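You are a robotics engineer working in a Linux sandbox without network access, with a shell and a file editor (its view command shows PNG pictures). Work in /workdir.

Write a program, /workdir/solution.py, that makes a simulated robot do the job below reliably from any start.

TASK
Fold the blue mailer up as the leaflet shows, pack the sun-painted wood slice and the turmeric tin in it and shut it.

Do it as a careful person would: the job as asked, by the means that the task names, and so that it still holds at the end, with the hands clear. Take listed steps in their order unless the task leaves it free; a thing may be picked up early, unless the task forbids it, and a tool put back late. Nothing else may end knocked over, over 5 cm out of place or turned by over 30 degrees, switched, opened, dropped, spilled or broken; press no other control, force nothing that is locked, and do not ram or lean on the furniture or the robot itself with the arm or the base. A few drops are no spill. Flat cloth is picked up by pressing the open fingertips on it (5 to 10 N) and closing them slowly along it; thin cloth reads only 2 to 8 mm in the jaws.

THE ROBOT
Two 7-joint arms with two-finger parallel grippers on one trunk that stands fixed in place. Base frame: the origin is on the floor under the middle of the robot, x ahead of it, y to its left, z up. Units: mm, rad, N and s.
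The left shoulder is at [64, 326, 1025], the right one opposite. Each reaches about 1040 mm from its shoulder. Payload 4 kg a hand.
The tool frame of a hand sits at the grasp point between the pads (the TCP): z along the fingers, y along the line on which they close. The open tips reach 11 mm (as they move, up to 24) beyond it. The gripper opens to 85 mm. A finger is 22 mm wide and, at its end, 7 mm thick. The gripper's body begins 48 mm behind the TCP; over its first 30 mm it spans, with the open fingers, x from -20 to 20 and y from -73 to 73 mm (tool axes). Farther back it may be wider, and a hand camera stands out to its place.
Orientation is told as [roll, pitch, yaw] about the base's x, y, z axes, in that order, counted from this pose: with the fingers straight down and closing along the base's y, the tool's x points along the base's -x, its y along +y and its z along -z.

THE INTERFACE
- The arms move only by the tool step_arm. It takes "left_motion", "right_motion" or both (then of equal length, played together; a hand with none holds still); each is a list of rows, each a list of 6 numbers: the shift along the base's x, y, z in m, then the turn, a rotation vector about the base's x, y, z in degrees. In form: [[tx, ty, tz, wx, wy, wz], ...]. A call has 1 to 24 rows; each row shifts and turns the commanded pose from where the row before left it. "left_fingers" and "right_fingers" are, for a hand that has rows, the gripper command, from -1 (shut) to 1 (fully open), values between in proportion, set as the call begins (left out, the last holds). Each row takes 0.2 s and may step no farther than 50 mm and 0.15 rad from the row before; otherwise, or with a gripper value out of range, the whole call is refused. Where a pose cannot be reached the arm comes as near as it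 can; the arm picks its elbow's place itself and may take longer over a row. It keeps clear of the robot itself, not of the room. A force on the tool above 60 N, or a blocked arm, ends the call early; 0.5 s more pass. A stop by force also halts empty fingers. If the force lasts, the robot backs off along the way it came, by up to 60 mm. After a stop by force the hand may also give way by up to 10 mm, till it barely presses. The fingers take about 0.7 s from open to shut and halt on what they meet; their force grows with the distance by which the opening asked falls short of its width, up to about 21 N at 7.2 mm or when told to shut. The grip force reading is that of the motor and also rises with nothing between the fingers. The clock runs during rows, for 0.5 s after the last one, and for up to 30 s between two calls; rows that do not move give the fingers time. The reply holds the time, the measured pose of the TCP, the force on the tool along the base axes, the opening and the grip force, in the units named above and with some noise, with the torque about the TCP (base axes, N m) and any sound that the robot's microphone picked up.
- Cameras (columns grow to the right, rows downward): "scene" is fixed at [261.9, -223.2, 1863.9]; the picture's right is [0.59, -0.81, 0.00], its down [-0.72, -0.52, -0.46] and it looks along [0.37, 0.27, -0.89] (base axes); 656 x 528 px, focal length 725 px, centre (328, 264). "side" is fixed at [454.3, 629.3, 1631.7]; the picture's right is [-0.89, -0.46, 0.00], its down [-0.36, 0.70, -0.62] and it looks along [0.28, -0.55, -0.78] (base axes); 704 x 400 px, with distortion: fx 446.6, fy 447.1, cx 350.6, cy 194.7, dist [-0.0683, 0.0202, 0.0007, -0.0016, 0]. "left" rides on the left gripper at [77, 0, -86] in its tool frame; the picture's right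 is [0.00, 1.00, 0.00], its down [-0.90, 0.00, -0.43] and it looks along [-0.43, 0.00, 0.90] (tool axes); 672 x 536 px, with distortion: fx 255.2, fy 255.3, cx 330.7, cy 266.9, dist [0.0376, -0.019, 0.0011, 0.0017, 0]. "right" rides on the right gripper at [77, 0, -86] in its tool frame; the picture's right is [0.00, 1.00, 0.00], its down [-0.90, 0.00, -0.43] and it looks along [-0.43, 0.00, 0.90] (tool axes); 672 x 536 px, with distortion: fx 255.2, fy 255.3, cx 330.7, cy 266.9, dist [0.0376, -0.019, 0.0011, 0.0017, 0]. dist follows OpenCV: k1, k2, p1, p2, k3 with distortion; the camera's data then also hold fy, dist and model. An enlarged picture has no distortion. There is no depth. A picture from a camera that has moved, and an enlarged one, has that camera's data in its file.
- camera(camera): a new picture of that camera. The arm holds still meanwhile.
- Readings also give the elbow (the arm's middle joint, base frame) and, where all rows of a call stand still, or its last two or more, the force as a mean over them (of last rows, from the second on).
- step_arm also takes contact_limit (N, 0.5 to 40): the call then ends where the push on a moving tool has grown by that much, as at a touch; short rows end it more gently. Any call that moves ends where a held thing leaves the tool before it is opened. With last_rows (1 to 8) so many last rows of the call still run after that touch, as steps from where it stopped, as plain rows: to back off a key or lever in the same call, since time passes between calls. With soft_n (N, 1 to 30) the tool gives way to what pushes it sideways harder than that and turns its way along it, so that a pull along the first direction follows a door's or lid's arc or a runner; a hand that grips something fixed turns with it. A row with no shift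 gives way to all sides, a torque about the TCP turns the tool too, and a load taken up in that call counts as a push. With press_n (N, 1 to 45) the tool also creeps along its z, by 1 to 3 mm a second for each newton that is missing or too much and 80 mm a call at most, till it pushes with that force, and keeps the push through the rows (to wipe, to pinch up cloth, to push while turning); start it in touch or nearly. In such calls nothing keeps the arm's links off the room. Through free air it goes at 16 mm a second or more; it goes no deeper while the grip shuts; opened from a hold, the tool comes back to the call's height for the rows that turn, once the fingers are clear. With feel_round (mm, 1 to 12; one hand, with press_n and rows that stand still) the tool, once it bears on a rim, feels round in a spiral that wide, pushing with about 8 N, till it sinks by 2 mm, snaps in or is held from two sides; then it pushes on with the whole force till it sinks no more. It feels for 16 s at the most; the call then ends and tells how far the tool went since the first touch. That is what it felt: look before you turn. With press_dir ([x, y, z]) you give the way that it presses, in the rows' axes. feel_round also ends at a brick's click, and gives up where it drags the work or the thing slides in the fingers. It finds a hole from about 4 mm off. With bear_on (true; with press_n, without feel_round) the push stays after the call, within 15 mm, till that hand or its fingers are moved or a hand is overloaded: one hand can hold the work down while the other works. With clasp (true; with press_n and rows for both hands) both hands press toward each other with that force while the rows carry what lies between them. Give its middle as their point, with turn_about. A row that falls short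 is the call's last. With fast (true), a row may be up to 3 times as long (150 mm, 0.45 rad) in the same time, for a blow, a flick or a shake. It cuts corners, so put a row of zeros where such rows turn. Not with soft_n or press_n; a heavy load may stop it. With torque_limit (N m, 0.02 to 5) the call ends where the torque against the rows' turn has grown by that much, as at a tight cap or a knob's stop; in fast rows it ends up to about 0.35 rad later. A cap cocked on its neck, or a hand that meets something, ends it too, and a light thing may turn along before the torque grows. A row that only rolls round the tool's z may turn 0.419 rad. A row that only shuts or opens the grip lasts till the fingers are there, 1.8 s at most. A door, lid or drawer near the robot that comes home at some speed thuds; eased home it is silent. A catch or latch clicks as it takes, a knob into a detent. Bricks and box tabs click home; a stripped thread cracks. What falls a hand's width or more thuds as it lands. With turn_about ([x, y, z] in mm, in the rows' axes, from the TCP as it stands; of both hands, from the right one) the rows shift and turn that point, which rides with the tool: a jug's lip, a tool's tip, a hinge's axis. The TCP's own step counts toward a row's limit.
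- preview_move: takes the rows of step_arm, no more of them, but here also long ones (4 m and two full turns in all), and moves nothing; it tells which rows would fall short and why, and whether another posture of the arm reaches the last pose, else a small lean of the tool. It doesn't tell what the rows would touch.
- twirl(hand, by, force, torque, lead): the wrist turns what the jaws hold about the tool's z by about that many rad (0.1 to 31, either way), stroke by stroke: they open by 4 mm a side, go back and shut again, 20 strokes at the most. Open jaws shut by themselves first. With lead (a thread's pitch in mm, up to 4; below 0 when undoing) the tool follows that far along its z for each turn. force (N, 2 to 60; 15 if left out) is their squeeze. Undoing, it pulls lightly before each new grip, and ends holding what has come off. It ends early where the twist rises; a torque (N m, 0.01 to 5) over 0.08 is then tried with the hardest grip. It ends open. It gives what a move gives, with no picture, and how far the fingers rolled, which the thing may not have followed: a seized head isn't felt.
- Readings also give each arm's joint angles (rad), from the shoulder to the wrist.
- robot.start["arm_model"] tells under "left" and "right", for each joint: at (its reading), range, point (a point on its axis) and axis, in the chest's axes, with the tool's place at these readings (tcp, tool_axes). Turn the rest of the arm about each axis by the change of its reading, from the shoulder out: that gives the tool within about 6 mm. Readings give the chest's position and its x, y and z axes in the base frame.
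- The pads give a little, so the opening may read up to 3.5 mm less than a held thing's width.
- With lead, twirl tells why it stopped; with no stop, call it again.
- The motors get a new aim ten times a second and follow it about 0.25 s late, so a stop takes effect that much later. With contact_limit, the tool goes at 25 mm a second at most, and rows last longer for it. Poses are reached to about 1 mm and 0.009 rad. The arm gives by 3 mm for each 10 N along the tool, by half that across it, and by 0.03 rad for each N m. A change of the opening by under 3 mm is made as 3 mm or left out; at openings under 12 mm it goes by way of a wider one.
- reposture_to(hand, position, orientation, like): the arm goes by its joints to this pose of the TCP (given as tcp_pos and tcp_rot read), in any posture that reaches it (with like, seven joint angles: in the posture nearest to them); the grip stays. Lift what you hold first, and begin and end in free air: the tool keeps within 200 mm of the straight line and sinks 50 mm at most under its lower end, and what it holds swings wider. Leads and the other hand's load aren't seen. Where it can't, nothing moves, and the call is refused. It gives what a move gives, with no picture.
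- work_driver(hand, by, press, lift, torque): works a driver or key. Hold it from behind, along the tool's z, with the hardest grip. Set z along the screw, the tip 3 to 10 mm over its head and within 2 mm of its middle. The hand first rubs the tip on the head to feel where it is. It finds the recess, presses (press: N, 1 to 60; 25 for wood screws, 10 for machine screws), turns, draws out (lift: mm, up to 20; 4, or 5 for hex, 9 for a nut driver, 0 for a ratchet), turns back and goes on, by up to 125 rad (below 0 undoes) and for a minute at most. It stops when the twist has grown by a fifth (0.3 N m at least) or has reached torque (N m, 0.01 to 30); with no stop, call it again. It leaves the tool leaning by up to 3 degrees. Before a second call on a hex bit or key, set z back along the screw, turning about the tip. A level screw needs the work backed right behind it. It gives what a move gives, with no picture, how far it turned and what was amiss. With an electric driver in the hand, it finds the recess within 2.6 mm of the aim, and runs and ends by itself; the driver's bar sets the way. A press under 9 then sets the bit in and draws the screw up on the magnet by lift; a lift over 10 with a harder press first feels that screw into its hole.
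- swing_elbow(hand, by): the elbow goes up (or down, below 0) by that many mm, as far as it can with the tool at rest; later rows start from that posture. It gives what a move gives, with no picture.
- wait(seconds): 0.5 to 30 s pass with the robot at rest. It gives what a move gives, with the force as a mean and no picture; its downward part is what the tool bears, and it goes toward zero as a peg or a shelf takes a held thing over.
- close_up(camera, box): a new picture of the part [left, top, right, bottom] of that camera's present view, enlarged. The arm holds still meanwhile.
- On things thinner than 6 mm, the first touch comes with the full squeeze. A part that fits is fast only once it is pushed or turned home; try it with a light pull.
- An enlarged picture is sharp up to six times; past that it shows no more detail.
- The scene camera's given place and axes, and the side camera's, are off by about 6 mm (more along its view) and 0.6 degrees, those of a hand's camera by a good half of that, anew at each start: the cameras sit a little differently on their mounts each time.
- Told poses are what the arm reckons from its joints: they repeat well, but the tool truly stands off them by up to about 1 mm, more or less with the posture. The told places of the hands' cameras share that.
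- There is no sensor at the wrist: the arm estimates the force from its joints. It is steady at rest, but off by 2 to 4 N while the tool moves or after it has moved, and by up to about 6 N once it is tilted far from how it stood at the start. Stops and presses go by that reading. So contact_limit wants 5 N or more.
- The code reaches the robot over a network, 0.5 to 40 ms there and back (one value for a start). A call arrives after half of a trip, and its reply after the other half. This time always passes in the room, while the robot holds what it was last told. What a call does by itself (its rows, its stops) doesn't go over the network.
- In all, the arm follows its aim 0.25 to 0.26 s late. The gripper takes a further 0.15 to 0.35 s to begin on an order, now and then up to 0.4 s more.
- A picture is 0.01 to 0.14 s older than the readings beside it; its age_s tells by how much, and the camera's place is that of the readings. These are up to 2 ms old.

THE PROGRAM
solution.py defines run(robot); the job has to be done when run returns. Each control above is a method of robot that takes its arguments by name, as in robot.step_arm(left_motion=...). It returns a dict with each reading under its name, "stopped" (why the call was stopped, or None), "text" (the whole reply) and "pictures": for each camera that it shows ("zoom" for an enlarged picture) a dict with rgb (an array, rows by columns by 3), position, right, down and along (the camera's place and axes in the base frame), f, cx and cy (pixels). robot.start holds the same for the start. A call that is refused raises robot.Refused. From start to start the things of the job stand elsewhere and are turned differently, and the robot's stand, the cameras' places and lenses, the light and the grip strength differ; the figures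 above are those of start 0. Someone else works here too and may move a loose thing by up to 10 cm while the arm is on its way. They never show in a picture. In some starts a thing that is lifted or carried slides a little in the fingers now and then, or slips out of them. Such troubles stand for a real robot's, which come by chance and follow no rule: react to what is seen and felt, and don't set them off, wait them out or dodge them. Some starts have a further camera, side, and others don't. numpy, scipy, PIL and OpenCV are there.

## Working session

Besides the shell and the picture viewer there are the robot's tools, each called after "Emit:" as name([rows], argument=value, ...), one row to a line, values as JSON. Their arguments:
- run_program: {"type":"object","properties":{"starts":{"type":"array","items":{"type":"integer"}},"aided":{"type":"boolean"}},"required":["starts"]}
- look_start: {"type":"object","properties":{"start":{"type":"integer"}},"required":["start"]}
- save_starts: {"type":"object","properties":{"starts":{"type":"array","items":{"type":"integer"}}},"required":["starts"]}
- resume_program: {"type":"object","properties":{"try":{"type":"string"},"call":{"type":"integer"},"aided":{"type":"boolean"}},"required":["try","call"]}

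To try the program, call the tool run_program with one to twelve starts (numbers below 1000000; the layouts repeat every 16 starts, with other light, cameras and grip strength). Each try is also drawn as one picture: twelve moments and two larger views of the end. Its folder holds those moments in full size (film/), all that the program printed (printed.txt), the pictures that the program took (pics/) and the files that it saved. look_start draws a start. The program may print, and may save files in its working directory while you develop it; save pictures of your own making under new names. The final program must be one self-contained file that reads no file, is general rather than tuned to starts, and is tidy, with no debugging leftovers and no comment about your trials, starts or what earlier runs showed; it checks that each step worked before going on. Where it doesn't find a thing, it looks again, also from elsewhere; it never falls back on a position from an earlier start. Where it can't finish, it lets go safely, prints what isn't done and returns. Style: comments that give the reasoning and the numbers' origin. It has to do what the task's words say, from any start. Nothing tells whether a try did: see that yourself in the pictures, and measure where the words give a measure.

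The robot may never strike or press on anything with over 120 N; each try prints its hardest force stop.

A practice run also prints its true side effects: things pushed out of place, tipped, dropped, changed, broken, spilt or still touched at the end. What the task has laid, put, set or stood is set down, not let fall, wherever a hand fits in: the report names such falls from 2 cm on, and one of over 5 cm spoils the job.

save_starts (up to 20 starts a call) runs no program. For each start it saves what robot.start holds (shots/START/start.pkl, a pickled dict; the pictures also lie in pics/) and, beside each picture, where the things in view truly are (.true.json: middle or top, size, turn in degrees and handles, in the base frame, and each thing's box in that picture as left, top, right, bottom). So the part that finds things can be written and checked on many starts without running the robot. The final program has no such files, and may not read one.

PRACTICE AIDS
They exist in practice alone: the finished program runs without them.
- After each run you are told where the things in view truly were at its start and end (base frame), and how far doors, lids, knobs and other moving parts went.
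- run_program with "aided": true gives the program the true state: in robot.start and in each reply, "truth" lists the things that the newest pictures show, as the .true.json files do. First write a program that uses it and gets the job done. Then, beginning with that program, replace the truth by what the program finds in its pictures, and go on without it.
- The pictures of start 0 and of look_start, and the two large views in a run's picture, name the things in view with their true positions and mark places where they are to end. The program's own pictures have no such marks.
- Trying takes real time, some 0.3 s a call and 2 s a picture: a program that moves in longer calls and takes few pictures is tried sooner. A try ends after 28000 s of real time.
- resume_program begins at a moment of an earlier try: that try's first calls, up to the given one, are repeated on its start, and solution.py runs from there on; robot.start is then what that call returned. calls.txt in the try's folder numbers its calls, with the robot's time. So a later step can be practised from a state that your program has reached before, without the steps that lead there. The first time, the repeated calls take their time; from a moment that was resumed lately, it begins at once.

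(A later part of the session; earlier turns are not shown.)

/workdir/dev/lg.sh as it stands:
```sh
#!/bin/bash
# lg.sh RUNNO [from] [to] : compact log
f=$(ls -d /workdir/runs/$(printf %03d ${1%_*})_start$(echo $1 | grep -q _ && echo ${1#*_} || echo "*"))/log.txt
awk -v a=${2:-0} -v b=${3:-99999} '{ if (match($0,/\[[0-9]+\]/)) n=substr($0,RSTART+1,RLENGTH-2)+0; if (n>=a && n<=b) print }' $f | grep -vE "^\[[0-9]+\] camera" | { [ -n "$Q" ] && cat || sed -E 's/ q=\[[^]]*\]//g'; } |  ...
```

Emit:
run_program(starts=[12,13,14,15,16,17,18,19], aided=true)

```text
start 12: the program ran to its end; ended at 711 s after 448 calls; force stops 0; side effects: none; picture: runs/039_start12/film.png
truly, at the start (base frame, mm): blue mailer middle [623.0, -54.0, 741.0], turned -74.0 degrees; sun-painted wood slice middle [811.0, 327.0, 748.0], turned -65.0 degrees; blue mailer inside top [627.0, -53.0, 743.0], turned -74.0 degrees; turmeric tin middle [633.0, -342.0, 748.0], turned -106.0 degrees; blue mailer right front ear middle [574.0, -174.0, 741.0], turned to -0.0 degrees (shut 90.0, open 0.0); blue mailer front wall middle [545.0, -76.0, 741.0], turned to 0.0 degrees (shut 90.0, open 0.0); blue mailer right wall top middle [662.0, -195.0, 741.0], turned to -0.0 degrees (shut 90.0, open 0.0); blue mailer right inner wall middle [671.0, -225.0, 741.0], turned to -0.0 degrees (shut 90.0, open 0.0); blue mailer right outer wall middle [653.0, -163.0, 741.0], turned to -0.0 degrees (shut 90.0, open 0.0); blue mailer right back ear middle [727.0, -131.0, 741.0], turned to 0.0 degrees (shut 90.0, open 0.0); blue mailer left front ear middle [519.0, 23.0, 741.0], turned to -0.0 degrees (shut 90.0, open 0.0); blue mailer back wall middle [701.0, -32.0, 741.0], turned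 to -0.0 degrees (shut 90.0, open 0.0); blue mailer left outer wall middle [592.0, 55.0, 741.0], turned to -0.0 degrees (shut 90.0, open 0.0)
truly, at the end (base frame, mm): blue mailer middle [579.0, 1.0, 741.0], turned -90.0 degrees; sun-painted wood slice middle [597.0, -28.0, 751.0], turned -101.0 degrees; blue mailer inside top [583.0, 1.0, 743.0], turned -90.0 degrees; turmeric tin middle [572.0, 30.0, 751.0], turned -71.0 degrees; blue mailer left wall top middle [579.0, 81.0, 800.0], turned to 92.6 degrees (shut 90.0, open 0.0); blue mailer right wall top middle [579.0, -79.0, 800.0], turned to 92.4 degrees (shut 90.0, open 0.0); blue mailer left front ear middle [550.0, 81.0, 770.0], turned to 89.4 degrees (shut 90.0, open 0.0); blue mailer right front ear middle [550.0, -79.0, 770.0], turned to 89.4 degrees (shut 90.0, open 0.0); blue mailer left outer wall middle [579.0, 84.0, 771.0], turned to 89.5 degrees (shut 90.0, open 0.0); blue mailer right outer wall middle [579.0, -83.0, 771.0], turned to 89.5 degrees (shut 90.0, open 0.0); blue mailer left lid wing middle [580.0, 72.0, 777.0], turned to 91.3 degrees (shut 90.0, open 0.0); blue mailer right lid wing middle [580.0, -71.0, 777.0], turned to 90.8 degrees (shut 90.0, open 0.0); blue mailer left inner wall middle [579.0, 77.0, 772.0], turned to 86.7 degrees (shut 90.0, open 0.0); blue mailer right inner wall middle [579.0, -76.0, 772.0], turned to 86.8 degrees (shut 90.0, open 0.0); blue mailer left back ear middle [608.0, 81.0, 769.0], turned to 89.5 degrees (shut 90.0, open 0.0); blue mailer right back ear middle [607.0, -79.0, 769.0], turned to 89.5 degrees (shut 90.0, open 0.0)
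truly, parts that move: blue mailer right front ear turns from 90 (shut) to 0 (open) degrees: -0 at the start, -39.4 to 172 on the way, 89.4 at the end; blue mailer front wall turns from 90 (shut) to 0 (open) degrees: 0 at the start, 0 to 152.5 on the way, 89.2 at the end; blue mailer right wall top turns from 90 (shut) to 0 (open) degrees: -0 at the start, -0 to 97.8 on the way, 92.4 at the end; blue mailer right inner wall turns from 90 (shut) to 0 (open) degrees: -0 at the start, -0 to 108.8 on the way, 86.8 at the end; blue mailer right outer wall turns from 90 (shut) to 0 (open) degrees: -0 at the start, -0 to 90.7 on the way, 89.5 at the end; blue mailer right back ear turns from 90 (shut) to 0 (open) degrees: 0 at the start, -32.5 to 172 on the way, 89.5 at the end; blue mailer left front ear turns from 90 (shut) to 0 (open) degrees: -0 at the start, -39.4 to 172 on the way, 89.4 at the end; blue mailer back wall turns from 90 (shut) to 0 (open) degrees: -0 at the start, -0.7 to 150.7 on the way, 91.2 at the end
While folding the right wing: the mailer is not seen as it should be.
The mailer is folded, packed and shut.

start 13: the program ran to its end; ended at 647 s after 427 calls; force stops 0; side effects: none; picture: runs/039_start13/film.png
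truly, at the start (base frame, mm): blue mailer middle [603.0, 36.0, 741.0], turned -85.0 degrees; sun-painted wood slice middle [614.0, 322.0, 748.0], turned -69.0 degrees; blue mailer inside top [607.0, 37.0, 743.0], turned -85.0 degrees; turmeric tin middle [686.0, -259.0, 748.0], turned -106.0 degrees; blue mailer left inner wall middle [589.0, 214.0, 741.0], turned to -0.0 degrees (shut 90.0, open 0.0); blue mailer left wall top middle [592.0, 182.0, 741.0], turned to -0.0 degrees (shut 90.0, open 0.0); blue mailer left outer wall middle [594.0, 149.0, 741.0], turned to -0.0 degrees (shut 90.0, open 0.0); blue mailer left front ear middle [516.0, 132.0, 741.0], turned to -0.0 degrees (shut 90.0, open 0.0); blue mailer left back ear middle [674.0, 145.0, 741.0], turned to 0.0 degrees (shut 90.0, open 0.0); blue mailer front wall middle [523.0, 30.0, 741.0], turned to 0.0 degrees (shut 90.0, open 0.0); blue mailer right front ear middle [532.0, -72.0, 741.0], turned to -0.0 degrees (shut 90.0, open 0.0); blue mailer left lid wing middle [756.0, 142.0, 741.0], turned to 0.0 degrees (shut 90.0, open 0.0); blue mailer right inner wall middle [618.0, -141.0, 741.0], turned to -0.0 degrees (shut 90.0, open 0.0); blue mailer back wall middle [684.0, 43.0, 741.0], turned to -0.0 degrees (shut 90.0, open 0.0); blue mailer right wall top middle [615.0, -109.0, 741.0], turned to -0.0 degrees (shut 90.0, open 0.0); blue mailer right outer wall middle [612.0, -76.0, 741.0], turned to -0.0 degrees (shut 90.0, open 0.0)
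truly, at the end (base frame, mm): blue mailer middle [581.0, 0.0, 741.0], turned -90.0 degrees; sun-painted wood slice middle [600.0, -30.0, 751.0], turned -101.0 degrees; blue mailer inside top [585.0, 0.0, 743.0], turned -90.0 degrees; turmeric tin middle [573.0, 31.0, 751.0], turned -79.0 degrees; blue mailer right wall top middle [580.0, -81.0, 800.0], turned to 93.0 degrees (shut 90.0, open 0.0); blue mailer left wall top middle [581.0, 80.0, 800.0], turned to 93.7 degrees (shut 90.0, open 0.0); blue mailer left front ear middle [552.0, 80.0, 770.0], turned to 89.4 degrees (shut 90.0, open 0.0); blue mailer right front ear middle [551.0, -80.0, 770.0], turned to 89.4 degrees (shut 90.0, open 0.0); blue mailer right outer wall middle [580.0, -84.0, 771.0], turned to 89.5 degrees (shut 90.0, open 0.0); blue mailer left outer wall middle [581.0, 83.0, 771.0], turned to 89.5 degrees (shut 90.0, open 0.0); blue mailer right lid wing middle [581.0, -72.0, 777.0], turned to 90.2 degrees (shut 90.0, open 0.0); blue mailer left lid wing middle [582.0, 71.0, 777.0], turned to 90.4 degrees (shut 90.0, open 0.0); blue mailer right inner wall middle [580.0, -77.0, 771.0], turned to 86.3 degrees (shut 90.0, open 0.0); blue mailer left inner wall middle [581.0, 76.0, 771.0], turned to 85.6 degrees (shut 90.0, open 0.0); blue mailer right back ear middle [609.0, -81.0, 769.0], turned to 89.5 degrees (shut 90.0, open 0.0); blue mailer left back ear middle [609.0, 80.0, 769.0], turned to 89.5 degrees (shut 90.0, open 0.0)
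truly, parts that move: blue mailer left inner wall turns from 90 (shut) to 0 (open) degrees: -0 at the start, -0 to 108.9 on the way, 85.6 at the end; blue mailer left wall top turns from 90 (shut) to 0 (open) degrees: -0 at the start, -0.1 to 99.5 on the way, 93.7 at the end; blue mailer left outer wall turns from 90 (shut) to 0 (open) degrees: -0 at the start, -0.1 to 90.5 on the way, 89.5 at the end; blue mailer left front ear turns from 90 (shut) to 0 (open) degrees: -0 at the start, -39.3 to 172 on the way, 89.4 at the end; blue mailer left back ear turns from 90 (shut) to 0 (open) degrees: 0 at the start, -31.2 to 172 on the way, 89.5 at the end; blue mailer front wall turns from 90 (shut) to 0 (open) degrees: 0 at the start, 0 to 152.4 on the way, 89.2 at the end; blue mailer right front ear turns from 90 (shut) to 0 (open) degrees: -0 at the start, -39.3 to 172 on the way, 89.4 at the end; blue mailer left lid wing turns from 90 (shut) to 0 (open) degrees: 0 at the start, 0 to 172 on the way, 90.4 at the end
The mailer is folded, packed and shut.

start 14: the program ran to its end; ended at 646 s after 418 calls; force stops 0; side effects: none; picture: runs/039_start14/film.png
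truly, at the start (base frame, mm): blue mailer middle [610.0, -5.0, 741.0], turned -86.0 degrees; sun-painted wood slice middle [742.0, 230.0, 748.0], turned -127.0 degrees; blue mailer inside top [614.0, -5.0, 743.0], turned -86.0 degrees; turmeric tin middle [707.0, -315.0, 748.0], turned -54.0 degrees; blue mailer left inner wall middle [599.0, 172.0, 741.0], turned to -0.0 degrees (shut 90.0, open 0.0); blue mailer left front ear middle [525.0, 92.0, 741.0], turned to -0.0 degrees (shut 90.0, open 0.0); blue mailer left wall top middle [601.0, 141.0, 741.0], turned to -0.0 degrees (shut 90.0, open 0.0); blue mailer left outer wall middle [603.0, 108.0, 741.0], turned to -0.0 degrees (shut 90.0, open 0.0); blue mailer right front ear middle [537.0, -112.0, 741.0], turned to -0.0 degrees (shut 90.0, open 0.0); blue mailer left back ear middle [684.0, 102.0, 741.0], turned to 0.0 degrees (shut 90.0, open 0.0); blue mailer front wall middle [530.0, -10.0, 741.0], turned to 0.0 degrees (shut 90.0, open 0.0); blue mailer right inner wall middle [621.0, -183.0, 741.0], turned to -0.0 degrees (shut 90.0, open 0.0); blue mailer right wall top middle [619.0, -151.0, 741.0], turned to -0.0 degrees (shut 90.0, open 0.0); blue mailer right outer wall middle [617.0, -118.0, 741.0], turned to -0.0 degrees (shut 90.0, open 0.0); blue mailer back wall middle [691.0, 0.0, 741.0], turned to -0.0 degrees (shut 90.0, open 0.0); blue mailer left lid wing middle [765.0, 98.0, 741.0], turned to 0.0 degrees (shut 90.0, open 0.0)
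truly, at the end (base frame, mm): blue mailer middle [580.0, 1.0, 741.0], turned -90.0 degrees; sun-painted wood slice middle [600.0, -29.0, 751.0], turned -147.0 degrees; blue mailer inside top [584.0, 1.0, 743.0], turned -90.0 degrees; turmeric tin middle [572.0, 30.0, 751.0], turned -20.0 degrees; blue mailer left wall top middle [580.0, 81.0, 800.0], turned to 93.6 degrees (shut 90.0, open 0.0); blue mailer right wall top middle [581.0, -80.0, 800.0], turned to 90.8 degrees (shut 90.0, open 0.0); blue mailer left front ear middle [551.0, 81.0, 770.0], turned to 89.4 degrees (shut 90.0, open 0.0); blue mailer right front ear middle [551.0, -80.0, 770.0], turned to 89.4 degrees (shut 90.0, open 0.0); blue mailer left outer wall middle [580.0, 84.0, 771.0], turned to 89.5 degrees (shut 90.0, open 0.0); blue mailer right outer wall middle [581.0, -83.0, 771.0], turned to 89.5 degrees (shut 90.0, open 0.0); blue mailer left lid wing middle [581.0, 71.0, 777.0], turned to 93.8 degrees (shut 90.0, open 0.0); blue mailer right lid wing middle [582.0, -71.0, 777.0], turned to 90.4 degrees (shut 90.0, open 0.0); blue mailer left inner wall middle [580.0, 77.0, 771.0], turned to 85.7 degrees (shut 90.0, open 0.0); blue mailer right inner wall middle [581.0, -76.0, 772.0], turned to 88.5 degrees (shut 90.0, open 0.0); blue mailer left back ear middle [609.0, 81.0, 769.0], turned to 89.5 degrees (shut 90.0, open 0.0); blue mailer right back ear middle [609.0, -79.0, 769.0], turned to 89.5 degrees (shut 90.0, open 0.0)
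truly, parts that move: blue mailer left inner wall turns from 90 (shut) to 0 (open) degrees: -0 at the start, -0 to 109 on the way, 85.7 at the end; blue mailer left front ear turns from 90 (shut) to 0 (open) degrees: -0 at the start, -39.9 to 172 on the way, 89.4 at the end; blue mailer left wall top turns from 90 (shut) to 0 (open) degrees: -0 at the start, -0 to 99.4 on the way, 93.6 at the end; blue mailer left outer wall turns from 90 (shut) to 0 (open) degrees: -0 at the start, -0.9 to 90.5 on the way, 89.5 at the end; blue mailer right front ear turns from 90 (shut) to 0 (open) degrees: -0 at the start, -39.9 to 172 on the way, 89.4 at the end; blue mailer left back ear turns from 90 (shut) to 0 (open) degrees: 0 at the start, -31 to 172 on the way, 89.5 at the end; blue mailer front wall turns from 90 (shut) to 0 (open) degrees: 0 at the start, 0 to 152.4 on the way, 89.2 at the end; blue mailer right inner wall turns from 90 (shut) to 0 (open) degrees: -0 at the start, -0 to 109.4 on the way, 88.5 at the end
The mailer is folded, packed and shut.

start 15: the program ran to its end; ended at 622 s after 380 calls; force stops 0; side effects: none; picture: runs/039_start15/film.png
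truly, at the start (base frame, mm): blue mailer middle [633.0, -19.0, 741.0], turned -83.0 degrees; sun-painted wood slice middle [713.0, 345.0, 748.0], turned -82.0 degrees; blue mailer inside top [637.0, -18.0, 743.0], turned -83.0 degrees; turmeric tin middle [657.0, -342.0, 748.0], turned -128.0 degrees; blue mailer left inner wall middle [611.0, 158.0, 741.0], turned to -0.0 degrees (shut 90.0, open 0.0); blue mailer left front ear middle [541.0, 73.0, 741.0], turned to -0.0 degrees (shut 90.0, open 0.0); blue mailer left wall top middle [615.0, 126.0, 741.0], turned to -0.0 degrees (shut 90.0, open 0.0); blue mailer left outer wall middle [619.0, 94.0, 741.0], turned to -0.0 degrees (shut 90.0, open 0.0); blue mailer right front ear middle [567.0, -130.0, 741.0], turned to -0.0 degrees (shut 90.0, open 0.0); blue mailer left back ear middle [699.0, 93.0, 741.0], turned to 0.0 degrees (shut 90.0, open 0.0); blue mailer right inner wall middle [655.0, -195.0, 741.0], turned to -0.0 degrees (shut 90.0, open 0.0); blue mailer front wall middle [553.0, -29.0, 741.0], turned to 0.0 degrees (shut 90.0, open 0.0); blue mailer right wall top middle [651.0, -163.0, 741.0], turned to -0.0 degrees (shut 90.0, open 0.0); blue mailer right outer wall middle [647.0, -131.0, 741.0], turned to -0.0 degrees (shut 90.0, open 0.0); blue mailer back wall middle [714.0, -8.0, 741.0], turned to -0.0 degrees (shut 90.0, open 0.0); blue mailer left lid wing middle [781.0, 94.0, 741.0], turned to 0.0 degrees (shut 90.0, open 0.0)
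truly, at the end (base frame, mm): blue mailer middle [580.0, 1.0, 741.0], turned -90.0 degrees; sun-painted wood slice middle [713.0, 345.0, 748.0], turned -82.0 degrees; blue mailer inside top [584.0, 1.0, 743.0], turned -90.0 degrees; turmeric tin middle [744.0, -371.0, 748.0], turned -130.0 degrees; blue mailer left inner wall middle [579.0, 154.0, 771.0], turned to 79.2 degrees (shut 90.0, open 0.0); blue mailer right lid wing middle [633.0, -92.0, 851.0], turned to 1.0 degrees (shut 90.0, open 0.0); blue mailer left lid wing middle [632.0, 95.0, 851.0], turned to 0.1 degrees (shut 90.0, open 0.0); blue mailer left wall top middle [579.0, 147.0, 743.0], turned to 1.2 degrees (shut 90.0, open 0.0); blue mailer right wall top middle [580.0, -79.0, 800.0], turned to 93.6 degrees (shut 90.0, open 0.0); blue mailer right outer wall middle [580.0, -83.0, 771.0], turned to 89.5 degrees (shut 90.0, open 0.0); blue mailer left outer wall middle [579.0, 114.0, 742.0], turned to 0.9 degrees (shut 90.0, open 0.0); blue mailer right front ear middle [551.0, -79.0, 769.0], turned to 89.4 degrees (shut 90.0, open 0.0); blue mailer left front ear middle [551.0, 81.0, 769.0], turned to 90.1 degrees (shut 90.0, open 0.0); blue mailer right inner wall middle [580.0, -76.0, 771.0], turned to 85.7 degrees (shut 90.0, open 0.0); blue mailer right back ear middle [610.0, -79.0, 770.0], turned to 89.4 degrees (shut 90.0, open 0.0); blue mailer left back ear middle [609.0, 81.0, 770.0], turned to 89.1 degrees (shut 90.0, open 0.0)
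truly, parts that move: blue mailer left inner wall turns from 90 (shut) to 0 (open) degrees: -0 at the start, -0 to 141 on the way, 79.2 at the end; blue mailer left front ear turns from 90 (shut) to 0 (open) degrees: -0 at the start, -34.6 to 172 on the way, 90.1 at the end; blue mailer left wall top turns from 90 (shut) to 0 (open) degrees: -0 at the start, -0.1 to 14.7 on the way, 1.2 at the end; blue mailer left outer wall turns from 90 (shut) to 0 (open) degrees: -0 at the start, -1.1 to 8.1 on the way, 0.9 at the end; blue mailer right front ear turns from 90 (shut) to 0 (open) degrees: -0 at the start, -34.6 to 172 on the way, 89.4 at the end; blue mailer left back ear turns from 90 (shut) to 0 (open) degrees: 0 at the start, -31.1 to 172 on the way, 89.1 at the end; blue mailer right inner wall turns from 90 (shut) to 0 (open) degrees: -0 at the start, -0 to 108.6 on the way, 85.7 at the end; blue mailer front wall turns from 90 (shut) to 0 (open) degrees: 0 at the start, 0 to 151.1 on the way, 90.4 at the end
While rolling the left side: the left outer crease rests at 3 degrees.
While rolling the left side: the left outer crease rests at -6 degrees.
While rolling the left side: the left outer crease rests at -2 degrees.
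Not done: rolling the left side, packing the wood slice, packing the turmeric tin, folding the tuck flap, folding the left wing, folding the right wing, shutting the lid.

start 16: the program ran to its end; ended at 652 s after 413 calls; force stops 0; side effects: none; picture: runs/039_start16/film.png
truly, at the start (base frame, mm): blue mailer middle [622.0, 9.0, 741.0], turned -89.0 degrees; sun-painted wood slice middle [696.0, 347.0, 748.0], turned -61.0 degrees; blue mailer inside top [626.0, 9.0, 743.0], turned -89.0 degrees; turmeric tin middle [814.0, -197.0, 748.0], turned -102.0 degrees; blue mailer left inner wall middle [619.0, 186.0, 741.0], turned to -0.0 degrees (shut 90.0, open 0.0); blue mailer left wall top middle [620.0, 154.0, 741.0], turned to -0.0 degrees (shut 90.0, open 0.0); blue mailer left front ear middle [541.0, 110.0, 741.0], turned to -0.0 degrees (shut 90.0, open 0.0); blue mailer left outer wall middle [620.0, 122.0, 741.0], turned to -0.0 degrees (shut 90.0, open 0.0); blue mailer right front ear middle [544.0, -95.0, 741.0], turned to -0.0 degrees (shut 90.0, open 0.0); blue mailer right inner wall middle [624.0, -169.0, 741.0], turned to -0.0 degrees (shut 90.0, open 0.0); blue mailer right wall top middle [624.0, -137.0, 741.0], turned to -0.0 degrees (shut 90.0, open 0.0); blue mailer left back ear middle [700.0, 112.0, 741.0], turned to 0.0 degrees (shut 90.0, open 0.0); blue mailer right outer wall middle [624.0, -104.0, 741.0], turned to -0.0 degrees (shut 90.0, open 0.0); blue mailer front wall middle [541.0, 7.0, 741.0], turned to 0.0 degrees (shut 90.0, open 0.0); blue mailer right back ear middle [703.0, -93.0, 741.0], turned to 0.0 degrees (shut 90.0, open 0.0); blue mailer left lid wing middle [781.0, 104.0, 741.0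], turned to 0.0 degrees (shut 90.0, open 0.0)
truly, at the end (base frame, mm): blue mailer middle [579.0, 0.0, 741.0], turned -90.0 degrees; sun-painted wood slice middle [597.0, -31.0, 751.0], turned -98.0 degrees; blue mailer inside top [583.0, 0.0, 743.0], turned -90.0 degrees; turmeric tin middle [573.0, 32.0, 751.0], turned -79.0 degrees; blue mailer right wall top middle [579.0, -80.0, 801.0], turned to 89.7 degrees (shut 90.0, open 0.0); blue mailer left wall top middle [579.0, 80.0, 800.0], turned to 93.4 degrees (shut 90.0, open 0.0); blue mailer left front ear middle [550.0, 80.0, 770.0], turned to 89.4 degrees (shut 90.0, open 0.0); blue mailer right front ear middle [549.0, -80.0, 770.0], turned to 89.4 degrees (shut 90.0, open 0.0); blue mailer left outer wall middle [579.0, 84.0, 771.0], turned to 89.5 degrees (shut 90.0, open 0.0); blue mailer right outer wall middle [579.0, -84.0, 771.0], turned to 89.5 degrees (shut 90.0, open 0.0); blue mailer left lid wing middle [581.0, 72.0, 777.0], turned to 89.8 degrees (shut 90.0, open 0.0); blue mailer right lid wing middle [580.0, -72.0, 777.0], turned to 90.6 degrees (shut 90.0, open 0.0); blue mailer right inner wall middle [579.0, -76.0, 772.0], turned to 89.6 degrees (shut 90.0, open 0.0); blue mailer left inner wall middle [579.0, 76.0, 771.0], turned to 85.9 degrees (shut 90.0, open 0.0); blue mailer right back ear middle [607.0, -80.0, 769.0], turned to 89.5 degrees (shut 90.0, open 0.0); blue mailer left back ear middle [608.0, 80.0, 769.0], turned to 89.5 degrees (shut 90.0, open 0.0)
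truly, parts that move: blue mailer left inner wall turns from 90 (shut) to 0 (open) degrees: -0 at the start, -0 to 108.6 on the way, 85.9 at the end; blue mailer left wall top turns from 90 (shut) to 0 (open) degrees: -0 at the start, -0 to 99.5 on the way, 93.4 at the end; blue mailer left front ear turns from 90 (shut) to 0 (open) degrees: -0 at the start, -37 to 172 on the way, 89.4 at the end; blue mailer left outer wall turns from 90 (shut) to 0 (open) degrees: -0 at the start, -0.8 to 90.5 on the way, 89.5 at the end; blue mailer right front ear turns from 90 (shut) to 0 (open) degrees: -0 at the start, -37 to 172 on the way, 89.4 at the end; blue mailer right inner wall turns from 90 (shut) to 0 (open) degrees: -0 at the start, -0 to 109 on the way, 89.6 at the end; blue mailer right wall top turns from 90 (shut) to 0 (open) degrees: -0 at the start, -0.1 to 96.1 on the way, 89.7 at the end; blue mailer left back ear turns from 90 (shut) to 0 (open) degrees: 0 at the start, -30.7 to 172 on the way, 89.5 at the end
The mailer is folded, packed and shut.

start 17: the program ran to its end; ended at 649 s after 433 calls; force stops 0; side effects: none; picture: runs/039_start17/film.png
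truly, at the start (base frame, mm): blue mailer middle [599.0, -21.0, 741.0], turned -91.0 degrees; sun-painted wood slice middle [730.0, 212.0, 748.0], turned -62.0 degrees; blue mailer inside top [603.0, -21.0, 743.0], turned -91.0 degrees; turmeric tin middle [608.0, -298.0, 748.0], turned -71.0 degrees; blue mailer right inner wall middle [595.0, -199.0, 741.0], turned to -0.0 degrees (shut 90.0, open 0.0); blue mailer right wall top middle [596.0, -167.0, 741.0], turned to -0.0 degrees (shut 90.0, open 0.0); blue mailer left inner wall middle [603.0, 157.0, 741.0], turned to -0.0 degrees (shut 90.0, open 0.0); blue mailer left front ear middle [522.0, 83.0, 741.0], turned to -0.0 degrees (shut 90.0, open 0.0); blue mailer left wall top middle [602.0, 125.0, 741.0], turned to -0.0 degrees (shut 90.0, open 0.0); blue mailer right outer wall middle [597.0, -134.0, 741.0], turned to -0.0 degrees (shut 90.0, open 0.0); blue mailer right front ear middle [517.0, -122.0, 741.0], turned to -0.0 degrees (shut 90.0, open 0.0); blue mailer left outer wall middle [602.0, 92.0, 741.0], turned to -0.0 degrees (shut 90.0, open 0.0); blue mailer right back ear middle [676.0, -125.0, 741.0], turned to 0.0 degrees (shut 90.0, open 0.0); blue mailer left back ear middle [681.0, 80.0, 741.0], turned to 0.0 degrees (shut 90.0, open 0.0); blue mailer front wall middle [518.0, -19.0, 741.0], turned to 0.0 degrees (shut 90.0, open 0.0); blue mailer right lid wing middle [758.0, -118.0, 741.0], turned to 0.0 degrees (shut 90.0, open 0.0)
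truly, at the end (base frame, mm): blue mailer middle [579.0, 1.0, 741.0], turned -90.0 degrees; sun-painted wood slice middle [599.0, -29.0, 751.0], turned -85.0 degrees; blue mailer inside top [583.0, 1.0, 743.0], turned -90.0 degrees; turmeric tin middle [571.0, 31.0, 751.0], turned -39.0 degrees; blue mailer left wall top middle [579.0, 81.0, 800.0], turned to 94.3 degrees (shut 90.0, open 0.0); blue mailer right wall top middle [579.0, -79.0, 800.0], turned to 90.6 degrees (shut 90.0, open 0.0); blue mailer left front ear middle [550.0, 81.0, 770.0], turned to 89.4 degrees (shut 90.0, open 0.0); blue mailer left outer wall middle [579.0, 85.0, 771.0], turned to 89.6 degrees (shut 90.0, open 0.0); blue mailer right outer wall middle [579.0, -82.0, 771.0], turned to 89.5 degrees (shut 90.0, open 0.0); blue mailer left lid wing middle [580.0, 73.0, 777.0], turned to 91.1 degrees (shut 90.0, open 0.0); blue mailer right lid wing middle [580.0, -71.0, 777.0], turned to 90.3 degrees (shut 90.0, open 0.0); blue mailer left inner wall middle [579.0, 78.0, 771.0], turned to 85.0 degrees (shut 90.0, open 0.0); blue mailer right inner wall middle [579.0, -75.0, 772.0], turned to 88.7 degrees (shut 90.0, open 0.0); blue mailer left back ear middle [607.0, 81.0, 769.0], turned to 89.5 degrees (shut 90.0, open 0.0); blue mailer right back ear middle [607.0, -79.0, 769.0], turned to 89.5 degrees (shut 90.0, open 0.0); blue mailer lid middle [579.0, 1.0, 798.0], turned to 91.5 degrees (shut 90.0, open 0.0)
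truly, parts that move: blue mailer right inner wall turns from 90 (shut) to 0 (open) degrees: -0 at the start, -0 to 108.8 on the way, 88.7 at the end; blue mailer right wall top turns from 90 (shut) to 0 (open) degrees: -0 at the start, -0 to 95.8 on the way, 90.6 at the end; blue mailer left inner wall turns from 90 (shut) to 0 (open) degrees: -0 at the start, -0 to 108.9 on the way, 85 at the end; blue mailer left front ear turns from 90 (shut) to 0 (open) degrees: -0 at the start, -35.7 to 172 on the way, 89.4 at the end; blue mailer left wall top turns from 90 (shut) to 0 (open) degrees: -0 at the start, -0 to 99.5 on the way, 94.3 at the end; blue mailer right outer wall turns from 90 (shut) to 0 (open) degrees: -0 at the start, -0 to 90.6 on the way, 89.5 at the end; blue mailer right front ear turns from 90 (shut) to 0 (open) degrees: -0 at the start, -35.7 to 172 on the way, 89.4 at the end; blue mailer left outer wall turns from 90 (shut) to 0 (open) degrees: -0 at the start, -0.6 to 90.5 on the way, 89.6 at the end
The mailer is folded, packed and shut.

start 18: the program ran to its end; ended at 650 s after 412 calls; force stops 0; side effects: none; picture: runs/039_start18/film.png
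truly, at the start (base frame, mm): blue mailer middle [624.0, 69.0, 741.0], turned -104.0 degrees; sun-painted wood slice middle [629.0, 323.0, 748.0], turned -99.0 degrees; blue mailer inside top [628.0, 68.0, 743.0], turned -104.0 degrees; turmeric tin middle [761.0, -300.0, 748.0], turned -72.0 degrees; blue mailer left front ear middle [572.0, 188.0, 741.0], turned to -0.0 degrees (shut 90.0, open 0.0); blue mailer front wall middle [546.0, 89.0, 741.0], turned to 0.0 degrees (shut 90.0, open 0.0); blue mailer left outer wall middle [651.0, 179.0, 741.0], turned to -0.0 degrees (shut 90.0, open 0.0); blue mailer left wall top middle [659.0, 211.0, 741.0], turned to -0.0 degrees (shut 90.0, open 0.0); blue mailer left inner wall middle [667.0, 242.0, 741.0], turned to -0.0 degrees (shut 90.0, open 0.0); blue mailer right front ear middle [522.0, -11.0, 741.0], turned to -0.0 degrees (shut 90.0, open 0.0); blue mailer left back ear middle [726.0, 150.0, 741.0], turned to 0.0 degrees (shut 90.0, open 0.0); blue mailer back wall middle [703.0, 50.0, 741.0], turned to -0.0 degrees (shut 90.0, open 0.0); blue mailer right outer wall middle [597.0, -40.0, 741.0], turned to -0.0 degrees (shut 90.0, open 0.0); blue mailer right wall top middle [589.0, -72.0, 741.0], turned to -0.0 degrees (shut 90.0, open 0.0); blue mailer right back ear middle [676.0, -49.0, 741.0], turned to 0.0 degrees (shut 90.0, open 0.0); blue mailer left lid wing middle [802.0, 121.0, 741.0], turned to 0.0 degrees (shut 90.0, open 0.0)
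truly, at the end (base frame, mm): blue mailer middle [579.0, -1.0, 741.0], turned -90.0 degrees; sun-painted wood slice middle [600.0, -28.0, 751.0], turned -134.0 degrees; turmeric tin middle [571.0, 29.0, 751.0], turned -38.0 degrees; blue mailer right wall top middle [579.0, -81.0, 801.0], turned to 85.9 degrees (shut 90.0, open 0.0); blue mailer left wall top middle [579.0, 79.0, 801.0], turned to 88.8 degrees (shut 90.0, open 0.0); blue mailer right front ear middle [549.0, -81.0, 770.0], turned to 89.4 degrees (shut 90.0, open 0.0); blue mailer left front ear middle [550.0, 79.0, 770.0], turned to 89.4 degrees (shut 90.0, open 0.0); blue mailer right outer wall middle [579.0, -85.0, 771.0], turned to 89.5 degrees (shut 90.0, open 0.0); blue mailer left outer wall middle [579.0, 82.0, 771.0], turned to 89.5 degrees (shut 90.0, open 0.0); blue mailer right lid wing middle [580.0, -73.0, 777.0], turned to 90.9 degrees (shut 90.0, open 0.0); blue mailer right inner wall middle [579.0, -78.0, 772.0], turned to 93.4 degrees (shut 90.0, open 0.0); blue mailer left lid wing middle [581.0, 71.0, 777.0], turned to 90.4 degrees (shut 90.0, open 0.0); blue mailer left inner wall middle [579.0, 75.0, 772.0], turned to 90.5 degrees (shut 90.0, open 0.0); blue mailer right back ear middle [607.0, -81.0, 769.0], turned to 89.5 degrees (shut 90.0, open 0.0); blue mailer left back ear middle [608.0, 79.0, 769.0], turned to 89.5 degrees (shut 90.0, open 0.0); blue mailer lid middle [579.0, -1.0, 798.0], turned to 91.5 degrees (shut 90.0, open 0.0)
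truly, parts that move: blue mailer left front ear turns from 90 (shut) to 0 (open) degrees: -0 at the start, -32.3 to 172 on the way, 89.4 at the end; blue mailer front wall turns from 90 (shut) to 0 (open) degrees: 0 at the start, 0 to 150.5 on the way, 89.2 at the end; blue mailer left outer wall turns from 90 (shut) to 0 (open) degrees: -0 at the start, -0.3 to 90.5 on the way, 89.5 at the end; blue mailer left wall top turns from 90 (shut) to 0 (open) degrees: -0 at the start, -0.1 to 99.5 on the way, 88.8 at the end; blue mailer left inner wall turns from 90 (shut) to 0 (open) degrees: -0 at the start, -0 to 108.7 on the way, 90.5 at the end; blue mailer right front ear turns from 90 (shut) to 0 (open) degrees: -0 at the start, -32.3 to 172 on the way, 89.4 at the end; blue mailer left back ear turns from 90 (shut) to 0 (open) degrees: 0 at the start, -30.5 to 172 on the way, 89.5 at the end; blue mailer back wall turns from 90 (shut) to 0 (open) degrees: -0 at the start, -0.4 to 150.1 on the way, 91.2 at the end
The mailer is folded, packed and shut.

start 19: the program ran to its end; ended at 666 s after 438 calls; force stops 0; side effects: none; picture: runs/039_start19/film.png
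truly, at the start (base frame, mm): blue mailer middle [617.0, 39.0, 741.0], turned -100.0 degrees; sun-painted wood slice middle [810.0, 303.0, 748.0], turned -110.0 degrees; blue mailer inside top [621.0, 39.0, 743.0], turned -100.0 degrees; turmeric tin middle [574.0, -313.0, 748.0], turned -120.0 degrees; blue mailer right inner wall middle [587.0, -136.0, 741.0], turned to -0.0 degrees (shut 90.0, open 0.0); blue mailer right wall top middle [592.0, -104.0, 741.0], turned to -0.0 degrees (shut 90.0, open 0.0); blue mailer right front ear middle [521.0, -48.0, 741.0], turned to -0.0 degrees (shut 90.0, open 0.0); blue mailer right outer wall middle [598.0, -72.0, 741.0], turned to -0.0 degrees (shut 90.0, open 0.0); blue mailer left front ear middle [556.0, 154.0, 741.0], turned to -0.0 degrees (shut 90.0, open 0.0); blue mailer right back ear middle [678.0, -75.0, 741.0], turned to 0.0 degrees (shut 90.0, open 0.0); blue mailer left wall top middle [642.0, 183.0, 741.0], turned to -0.0 degrees (shut 90.0, open 0.0); blue mailer left outer wall middle [636.0, 151.0, 741.0], turned to -0.0 degrees (shut 90.0, open 0.0); blue mailer left inner wall middle [647.0, 215.0, 741.0], turned to -0.0 degrees (shut 90.0, open 0.0); blue mailer front wall middle [538.0, 53.0, 741.0], turned to 0.0 degrees (shut 90.0, open 0.0); blue mailer right lid wing middle [760.0, -80.0, 741.0], turned to 0.0 degrees (shut 90.0, open 0.0); blue mailer left back ear middle [713.0, 127.0, 741.0], turned to 0.0 degrees (shut 90.0, open 0.0)
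truly, at the end (base frame, mm): blue mailer middle [579.0, 1.0, 741.0], turned -90.0 degrees; sun-painted wood slice middle [598.0, -30.0, 751.0], turned -150.0 degrees; blue mailer inside top [583.0, 1.0, 743.0], turned -90.0 degrees; turmeric tin middle [570.0, 29.0, 751.0], turned -86.0 degrees; blue mailer right wall top middle [578.0, -80.0, 800.0], turned to 91.8 degrees (shut 90.0, open 0.0); blue mailer left wall top middle [579.0, 81.0, 800.0], turned to 93.2 degrees (shut 90.0, open 0.0); blue mailer right front ear middle [549.0, -79.0, 770.0], turned to 89.4 degrees (shut 90.0, open 0.0); blue mailer left front ear middle [550.0, 81.0, 770.0], turned to 89.4 degrees (shut 90.0, open 0.0); blue mailer right outer wall middle [578.0, -83.0, 771.0], turned to 89.5 degrees (shut 90.0, open 0.0); blue mailer left outer wall middle [579.0, 84.0, 771.0], turned to 89.5 degrees (shut 90.0, open 0.0); blue mailer right lid wing middle [579.0, -71.0, 777.0], turned to 90.7 degrees (shut 90.0, open 0.0); blue mailer left lid wing middle [580.0, 72.0, 777.0], turned to 90.4 degrees (shut 90.0, open 0.0); blue mailer right inner wall middle [578.0, -76.0, 772.0], turned to 87.5 degrees (shut 90.0, open 0.0); blue mailer left inner wall middle [579.0, 77.0, 771.0], turned to 86.1 degrees (shut 90.0, open 0.0); blue mailer right back ear middle [607.0, -80.0, 769.0], turned to 89.5 degrees (shut 90.0, open 0.0); blue mailer left back ear middle [607.0, 81.0, 769.0], turned to 89.5 degrees (shut 90.0, open 0.0)
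truly, parts that move: blue mailer right inner wall turns from 90 (shut) to 0 (open) degrees: -0 at the start, -0 to 100.6 on the way, 87.5 at the end; blue mailer right wall top turns from 90 (shut) to 0 (open) degrees: -0 at the start, -0 to 95.5 on the way, 91.8 at the end; blue mailer right front ear turns from 90 (shut) to 0 (open) degrees: -0 at the start, -34.3 to 172 on the way, 89.4 at the end; blue mailer right outer wall turns from 90 (shut) to 0 (open) degrees: -0 at the start, -0 to 90.5 on the way, 89.5 at the end; blue mailer left front ear turns from 90 (shut) to 0 (open) degrees: -0 at the start, -34.3 to 172 on the way, 89.4 at the end; blue mailer right back ear turns from 90 (shut) to 0 (open) degrees: 0 at the start, -31.8 to 172 on the way, 89.5 at the end; blue mailer left wall top turns from 90 (shut) to 0 (open) degrees: -0 at the start, -0 to 99.4 on the way, 93.2 at the end; blue mailer left outer wall turns from 90 (shut) to 0 (open) degrees: -0 at the start, -0.8 to 90.5 on the way, 89.5 at the end
The mailer is folded, packed and shut.
```

```bash
cd /workdir && grep ==== runs/039_start15/log.txt | tail -3; n=$(grep "rolling the left" runs/039_start15/log.txt | sed -E 's/.*\[([0-9]+)\].*/\1/'); W=190 dev/lg.sh 39_15 $n $((n+62))
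```

```text
==== [179] folding the right back ear real=911
==== [193] rolling the right side real=996
==== [220] rolling the left side real=1220
[220] FIT q=0.82 [580.2 0.5 740.5] 0.0 err=[-0.8 0.5] 0.0 front=90 back=88 lfe=88(91) lbe=86(89) rfe=89 rbe=91 ro=89 rt=90(94) ri=90(85)
[220] FIT q=0.82 [580.2 0.5 740.5] 0.0 err=[-0.8 0.5] 0.0 front=90 back=88 lfe=88(91) lbe=86(89) rfe=89 rbe=91 ro=89 rt=90(94) ri=90(85)
==== [220] rolling the left side real=1220
[221] let_go:682 l d=[0.6 0.1 0.3] F=[2 1 -2] w=26.0 | box=581,0,0 
[222] let_go:684 l d=[0.6 -0.3 0.3] F=[1 1 0] w=26.0 | box=581,0,0 
[223] stand_by:677 l d=[0.2 0.9 0.2] F=[2 0 -3] w=85.1 | box=581,0,0 
[224] stand_by:677 r d=[0.6 0.2 -0.2] F=[0 1 1] w=85.1 | box=581,0,0 
[227] stand_by:677 l d=[0.1 -0.5 0.2] F=[1 0 -2] w=85.1 r d=[-0.7 -0.5 -0.] F=[1 2 4] w=85.1 | box=581,0,0 
[229] FIT q=0.68 [581.2 0.7 740.5] 0.3 err=[0.2 0.7] 0.3 lfe=87(91) lbe=85(89)
[229] FIT q=0.68 [581.2 0.7 740.5] 0.4 err=[0.2 0.7] 0.4 lfe=87(91) lbe=85(89)
[230] pinch:959 r d=[0.1 0.4 -0.1] F=[2 2 2] w=30.0 | box=581,0,0 
[231] pinch:960 r d=[0.1 1. -0.4] F=[0 2 3] w=30.0 | box=581,0,0 
[232] pinch:961 r d=[0. 1.1 -0.2] F=[1 1 2] w=30.0 | box=581,0,0 
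[233] pinch:962 r d=[0.1 1. -0.1] F=[1 0 2] w=3.2 | box=581,0,0 
[234] hold:1043 r d=[0.7 0.7 -0.1] F=[0 0 1] w=2.9 | box=582,0,1 
[235] hold:1045 r d=[0.3 0.4 -0.2] F=[1 0 1] w=2.9 | box=580,0,1 
[236] stand_by:677 l d=[0.2 -0.3 -0.8] F=[0 2 -1] w=85.1 | box=581,-1,0 
[238] stand_by:677 l d=[-0.1 -0.3 0.5] F=[2 1 0] w=85.1 | box=580,-1,0 
[239] FIT q=0.71 [580.2 0.7 740.5] 0.5 err=[0.2 1.7] 0.5 lfe=86(91) lbe=86(89)
[239] FIT q=0.71 [580.2 0.7 740.5] 0.5 err=[0.2 1.7] 0.5 lfe=86(91) lbe=86(89)
[240] raise_side:1092 l d=[0.3 -0.1 -0.7] F=[0 2 -2] w=0.0 | box=580,0,0 
[241] raise_side:1096 r d=[0.5 0.1 -0.3] F=[2 0 2] w=2.9 | box=580,-3,1,tilt2 
[242] raise_side:1097 l d=[3.3 7.1 -0.2] F=[2 10 0] w=0.0 | box=582,-11,0,tilt1 lt=5 li=6 
[243] raise_side:1098 l d=[2.9 6.1 0.8] F=[4 9 2] w=0.0 r d=[2.9 -7.5 4.4] F=[-2 -11 13] w=3.2 | box=583,-6,0 back=89 lt=15 li=19 
[244] raise_side:1099 l d=[0.3 0.5 -0.2] F=[1 2 1] w=0.0 | box=582,-1,1 lo=8 lt=12 li=105 
[245] raise_side:1100 l d=[-0.1 1. -0.2] F=[2 2 1] w=49.6 | box=582,0,1 lo=-0 lt=7 li=110 
[246] roll_side:1114 l d=[0.1 -0.4 -0.1] F=[2 2 0] w=49.6 | box=582,0,0 li=140 
[247] roll_side:1115 l d=[-0.3 0.1 -0.7] F=[0 2 1] w=50.0 | box=582,1,0 li=73 
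[248] roll_side:1117 l d=[-0.2 -0.3 -0.3] F=[2 1 1] w=35.9 | box=582,1,0 lt=1 
[249] roll_side:1117 l d=[0.1 0.3 0.] F=[1 2 2] w=27.9 | box=582,1,0 
[250] roll_side:1120 l d=[0.3 -0. 0.1] F=[1 0 2] w=27.6 | box=582,1,0 
[251] roll_side:1121 l d=[0.1 2. -1.4] F=[-1 2 0] w=3.2 | box=582,1,0 
[252] roll_side:1123 l d=[-0. 1.3 0.2] F=[0 6 3] w=3.2 | box=582,1,0 
[253] roll_side:1123 l d=[-0.4 1.5 -0.2] F=[1 6 2] w=3.2 | box=581,1,0 
[254] roll_side:1123 l d=[-0.7 1.5 -0.6] F=[2 5 2] w=3.2 | box=581,1,0 
[255] roll_side:1126 l d=[-0. -0. -0.6] F=[-1 1 1] w=26.0 | box=581,1,0 
[256] roll_side:1129 l d=[0.1 0.2 0.3] F=[2 0 0] w=26.0 | box=581,1,0 
[257] roll_side:1130 l d=[0.2 -0.4 -0.6] F=[0 1 0] w=0.0 | box=581,2,0 
[258] roll_side:1132 l d=[0.1 0.1 -0.5] F=[0 0 1] w=0.0 | box=581,2,0 
[259] roll_side:1132 l d=[0.6 0.2 0.6] F=[2 1 4] w=0.0 | box=581,2,0 
[260] roll_side:1135 l d=[0.3 -0. 0.9] F=[0 1 2] w=0.0 | box=581,2,0 
[261] straighten:665 l d=[-0.9 -0.7 0.] F=[1 1 0] w=0.0 | box=581,2,0 
[262] straighten:666 l d=[0. -0.6 0.2] F=[0 0 -1] w=0.0 | box=581,2,0 
[263] stand_by:677 l d=[-0. 0.7 0.5] F=[2 0 -1] w=84.7 | box=581,2,0 
[265] stand_by:677 l d=[-0.3 0. -0.] F=[3 0 -1] w=84.7 | box=581,2,0 
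[266] FIT q=0.56 [580.8 1.9 740.5] 0.4 err=[-0.2 -0.1] 0.4 lfe=85(90) lbe=85(89) lo=95 lt=90 li=90
[266] FIT q=0.54 [580.3 4.2 740.5] 0.2 err=[-0.7 2.2] 0.2 lfe=85(90) lbe=85(89) lo=-13 lt=71 li=83
[266] FIT q=0.56 [580.8 1.9 740.5] 0.4 err=[-0.2 -0.1] 0.4 lfe=85(90) lbe=85(89) lo=95 lt=90 li=90
[266] FIT q=0.58 [580.3 4.4 740.5] 0.2 err=[-0.7 2.4] 0.2 lfe=85(90) lbe=85(89) lo=-13 lt=70 li=83
[267] stand_by:677 l d=[-1. -0.7 -1.1] F=[1 0 -1] w=84.7 | box=581,2,0 
[269] stand_by:677 l d=[0.7 1.1 1.2] F=[2 3 -1] w=84.7 | box=581,2,0 
[270] FIT q=0.52 [581.1 2.1 740.5] 0.7 err=[0.1 0.1] 0.7 lfe=85(90) lbe=85(89) lo=95 lt=90 li=90
[270] FIT q=0.83 [581.1 2.2 740.5] 0.7 err=[0.1 0.2] 0.7 lfe=84(90) lbe=84(89) lo=3 lt=-10 li=90
[270] FIT q=0.51 [582.1 1.7 740.5] 1.3 err=[1.1 -0.3] 1.3 lfe=85(90) lbe=85(89) lo=95 lt=90 li=90
[270] FIT q=0.82 [581.4 2.1 740.5] 0.8 err=[0.4 0.1] 0.8 lfe=84(90) lbe=84(89) lo=3 lt=-10 li=90
[271] withdraw:693 r d=[1.2 0.4 47.7] F=[0 1 2] w=2.9 | box=581,2,0 STOP stopped in row 2 (right hand): the force on the tool changed by as much as was asked
[272] withdraw:698 r d=[-1. 0.6 0.2] F=[0 2 2] w=18.8 | box=580,3,1 
[273] withdraw:704 l d=[0.9 -1.1 -0.] F=[1 1 2] w=84.7 | box=580,3,1 
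[274] withdraw:704 r d=[-0.7 -0.1 -0.8] F=[1 2 1] w=18.8 | box=580,3,1 
[275] straighten:665 l d=[0.3 -0.6 -0.7] F=[1 0 1] w=84.7 | box=580,3,1 
[276] straighten:666 l d=[0.4 -0.1 -0.4] F=[0 1 0] w=84.7 | box=580,3,1 
[277] straighten:665 r d=[-2.1 -0.9 -0.6] F=[1 1 3] w=18.8 | box=580,3,1 
[278] straighten:666 r d=[0.1 0.5 0.3] F=[2 1 1] w=18.8 | box=580,3,1 
[279] stand_by:677 l d=[-0.9 0.4 0.5] F=[1 0 0] w=84.7 r d=[-0.5 -0.7 -0.7] F=[1 0 2] w=85.1 | box=580,3,1 
[282] stand_by:677 l d=[0.1 -0.5 0.4] F=[3 3 1] w=84.7 r d=[-0.1 0.1 0.8] F=[0 1 2] w=85.1 | box=580,3,1 
```

```bash
cd /workdir && grep -E "FIT|====" runs/039_start12/log.txt | sed -n '/folding the tuck/,$p' | cut -c1-150
```

```text
==== [315] folding the tuck flap real=1633
[325] FIT q=0.84 [581.3  -0.7 739.7] -0.4 err=[-0.7  0.3] -0.4 
[325] FIT q=0.84 [581.3  -0.7 739.7] -0.4 err=[-0.7  0.3] -0.4 
[341] FIT q=0.64 [580.8  -0.8 739.7] -0.5 err=[-1.2  0.2] -0.5 tuck=60
[341] FIT q=0.64 [580.6  -0.8 739.7] -0.6 err=[-1.4  0.2] -0.6 tuck=60
[345] FIT q=0.69 [582.4  -0.6 739.7] 0.6 err=[1.4 0.4] 0.6 tuck=57
[345] FIT q=0.66 [583.1  -0.7 739.7] 1.2 err=[2.1 0.3] 1.2 tuck=57
==== [345] folding the left wing real=1876
[359] FIT q=0.75 [580.7  -0.8 739.7] -0.9 err=[-0.3  0.2] -0.9 tuck=60 lw=92
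[359] FIT q=0.73 [580.7  -0.8 739.7] -1.1 err=[-0.3  0.2] -1.1 tuck=60 lw=92
==== [359] folding the right wing real=1987
[368] FIT q=0.67 [581.3  -0.2 739.7] -0.3 err=[-0.7  0.8] -0.3 tuck=61(56) lw=88(91)
[368] FIT q=0.67 [581.3  -0.2 739.7] -0.3 err=[-0.7  0.8] -0.3 tuck=61(56) lw=88(91)
[378] FIT q=0.57 [579.3  -0.1 739.7] 0.4 err=[-1.7  0.9] 0.4 tuck=59 lw=90
[378] FIT q=0.58 [579.2  -0.1 739.7] 0.5 err=[-1.8  0.9] 0.5 tuck=59 lw=90
[382] FIT q=0.60 [581.8  -1.1 739.7] -1.1 err=[ 0.8 -0.1] -1.1 tuck=61 lw=88
[382] FIT q=0.58 [582.9  -0.7 739.7] -1.8 err=[1.9 0.3] -1.8 tuck=61 lw=88
[386] FIT q=0.58 [579.6  -0.9 739.7] 0.7 err=[-1.4  0.1] 0.7 tuck=59 lw=89
[386] FIT q=0.59 [579.4  -0.9 739.7] 0.8 err=[-1.6  0.1] 0.8 tuck=59 lw=89
[400] FIT q=0.74 [581.8  -0.5 739.7] -0.2 err=[0.8 0.5] -0.2 lid=0 tuck=50 lw=86(91) rw=3
[400] FIT q=0.74 [581.8  -0.5 739.7] -0.2 err=[0.8 0.5] -0.2 lid=0 tuck=50 lw=86(91) rw=3
[410] FIT q=0.79 [581.    0.6 739.7] 0.1 err=[-0.   1.6] 0.1 tuck=49 lw=86 rw=-0
[410] FIT q=0.79 [580.9   0.6 739.7] 0.1 err=[-0.1  1.6] 0.1 tuck=49 lw=87 rw=0
[424] FIT q=0.73 [579.8   0.4 739.7] 1.2 err=[-1.2  1.4] 1.2 tuck=53 lw=90 rw=92
[424] FIT q=0.72 [579.7   0.4 739.7] 1.3 err=[-1.3  1.4] 1.3 tuck=53 lw=90 rw=92
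==== [424] shutting the lid real=2293
[433] FIT q=0.69 [580.4   0.3 739.7] 0.0 err=[-0.6  1.3] 0.0 tuck=54(49) lw=88(91) rw=88
[433] FIT q=0.69 [580.4   0.3 739.7] -0.0 err=[-0.6  1.3] -0.0 tuck=54(49) lw=88(91) rw=88
[448] FIT q=0.84 [579.5   1.6 739.7] -0.2 err=[0.5 0.6] -0.2 lid=87 tuck=88 lw=88(91) rw=88
[448] FIT q=0.84 [579.5   1.7 739.7] -0.1 err=[0.5 0.7] -0.1 lid=87 tuck=88 lw=88(91) rw=88
```

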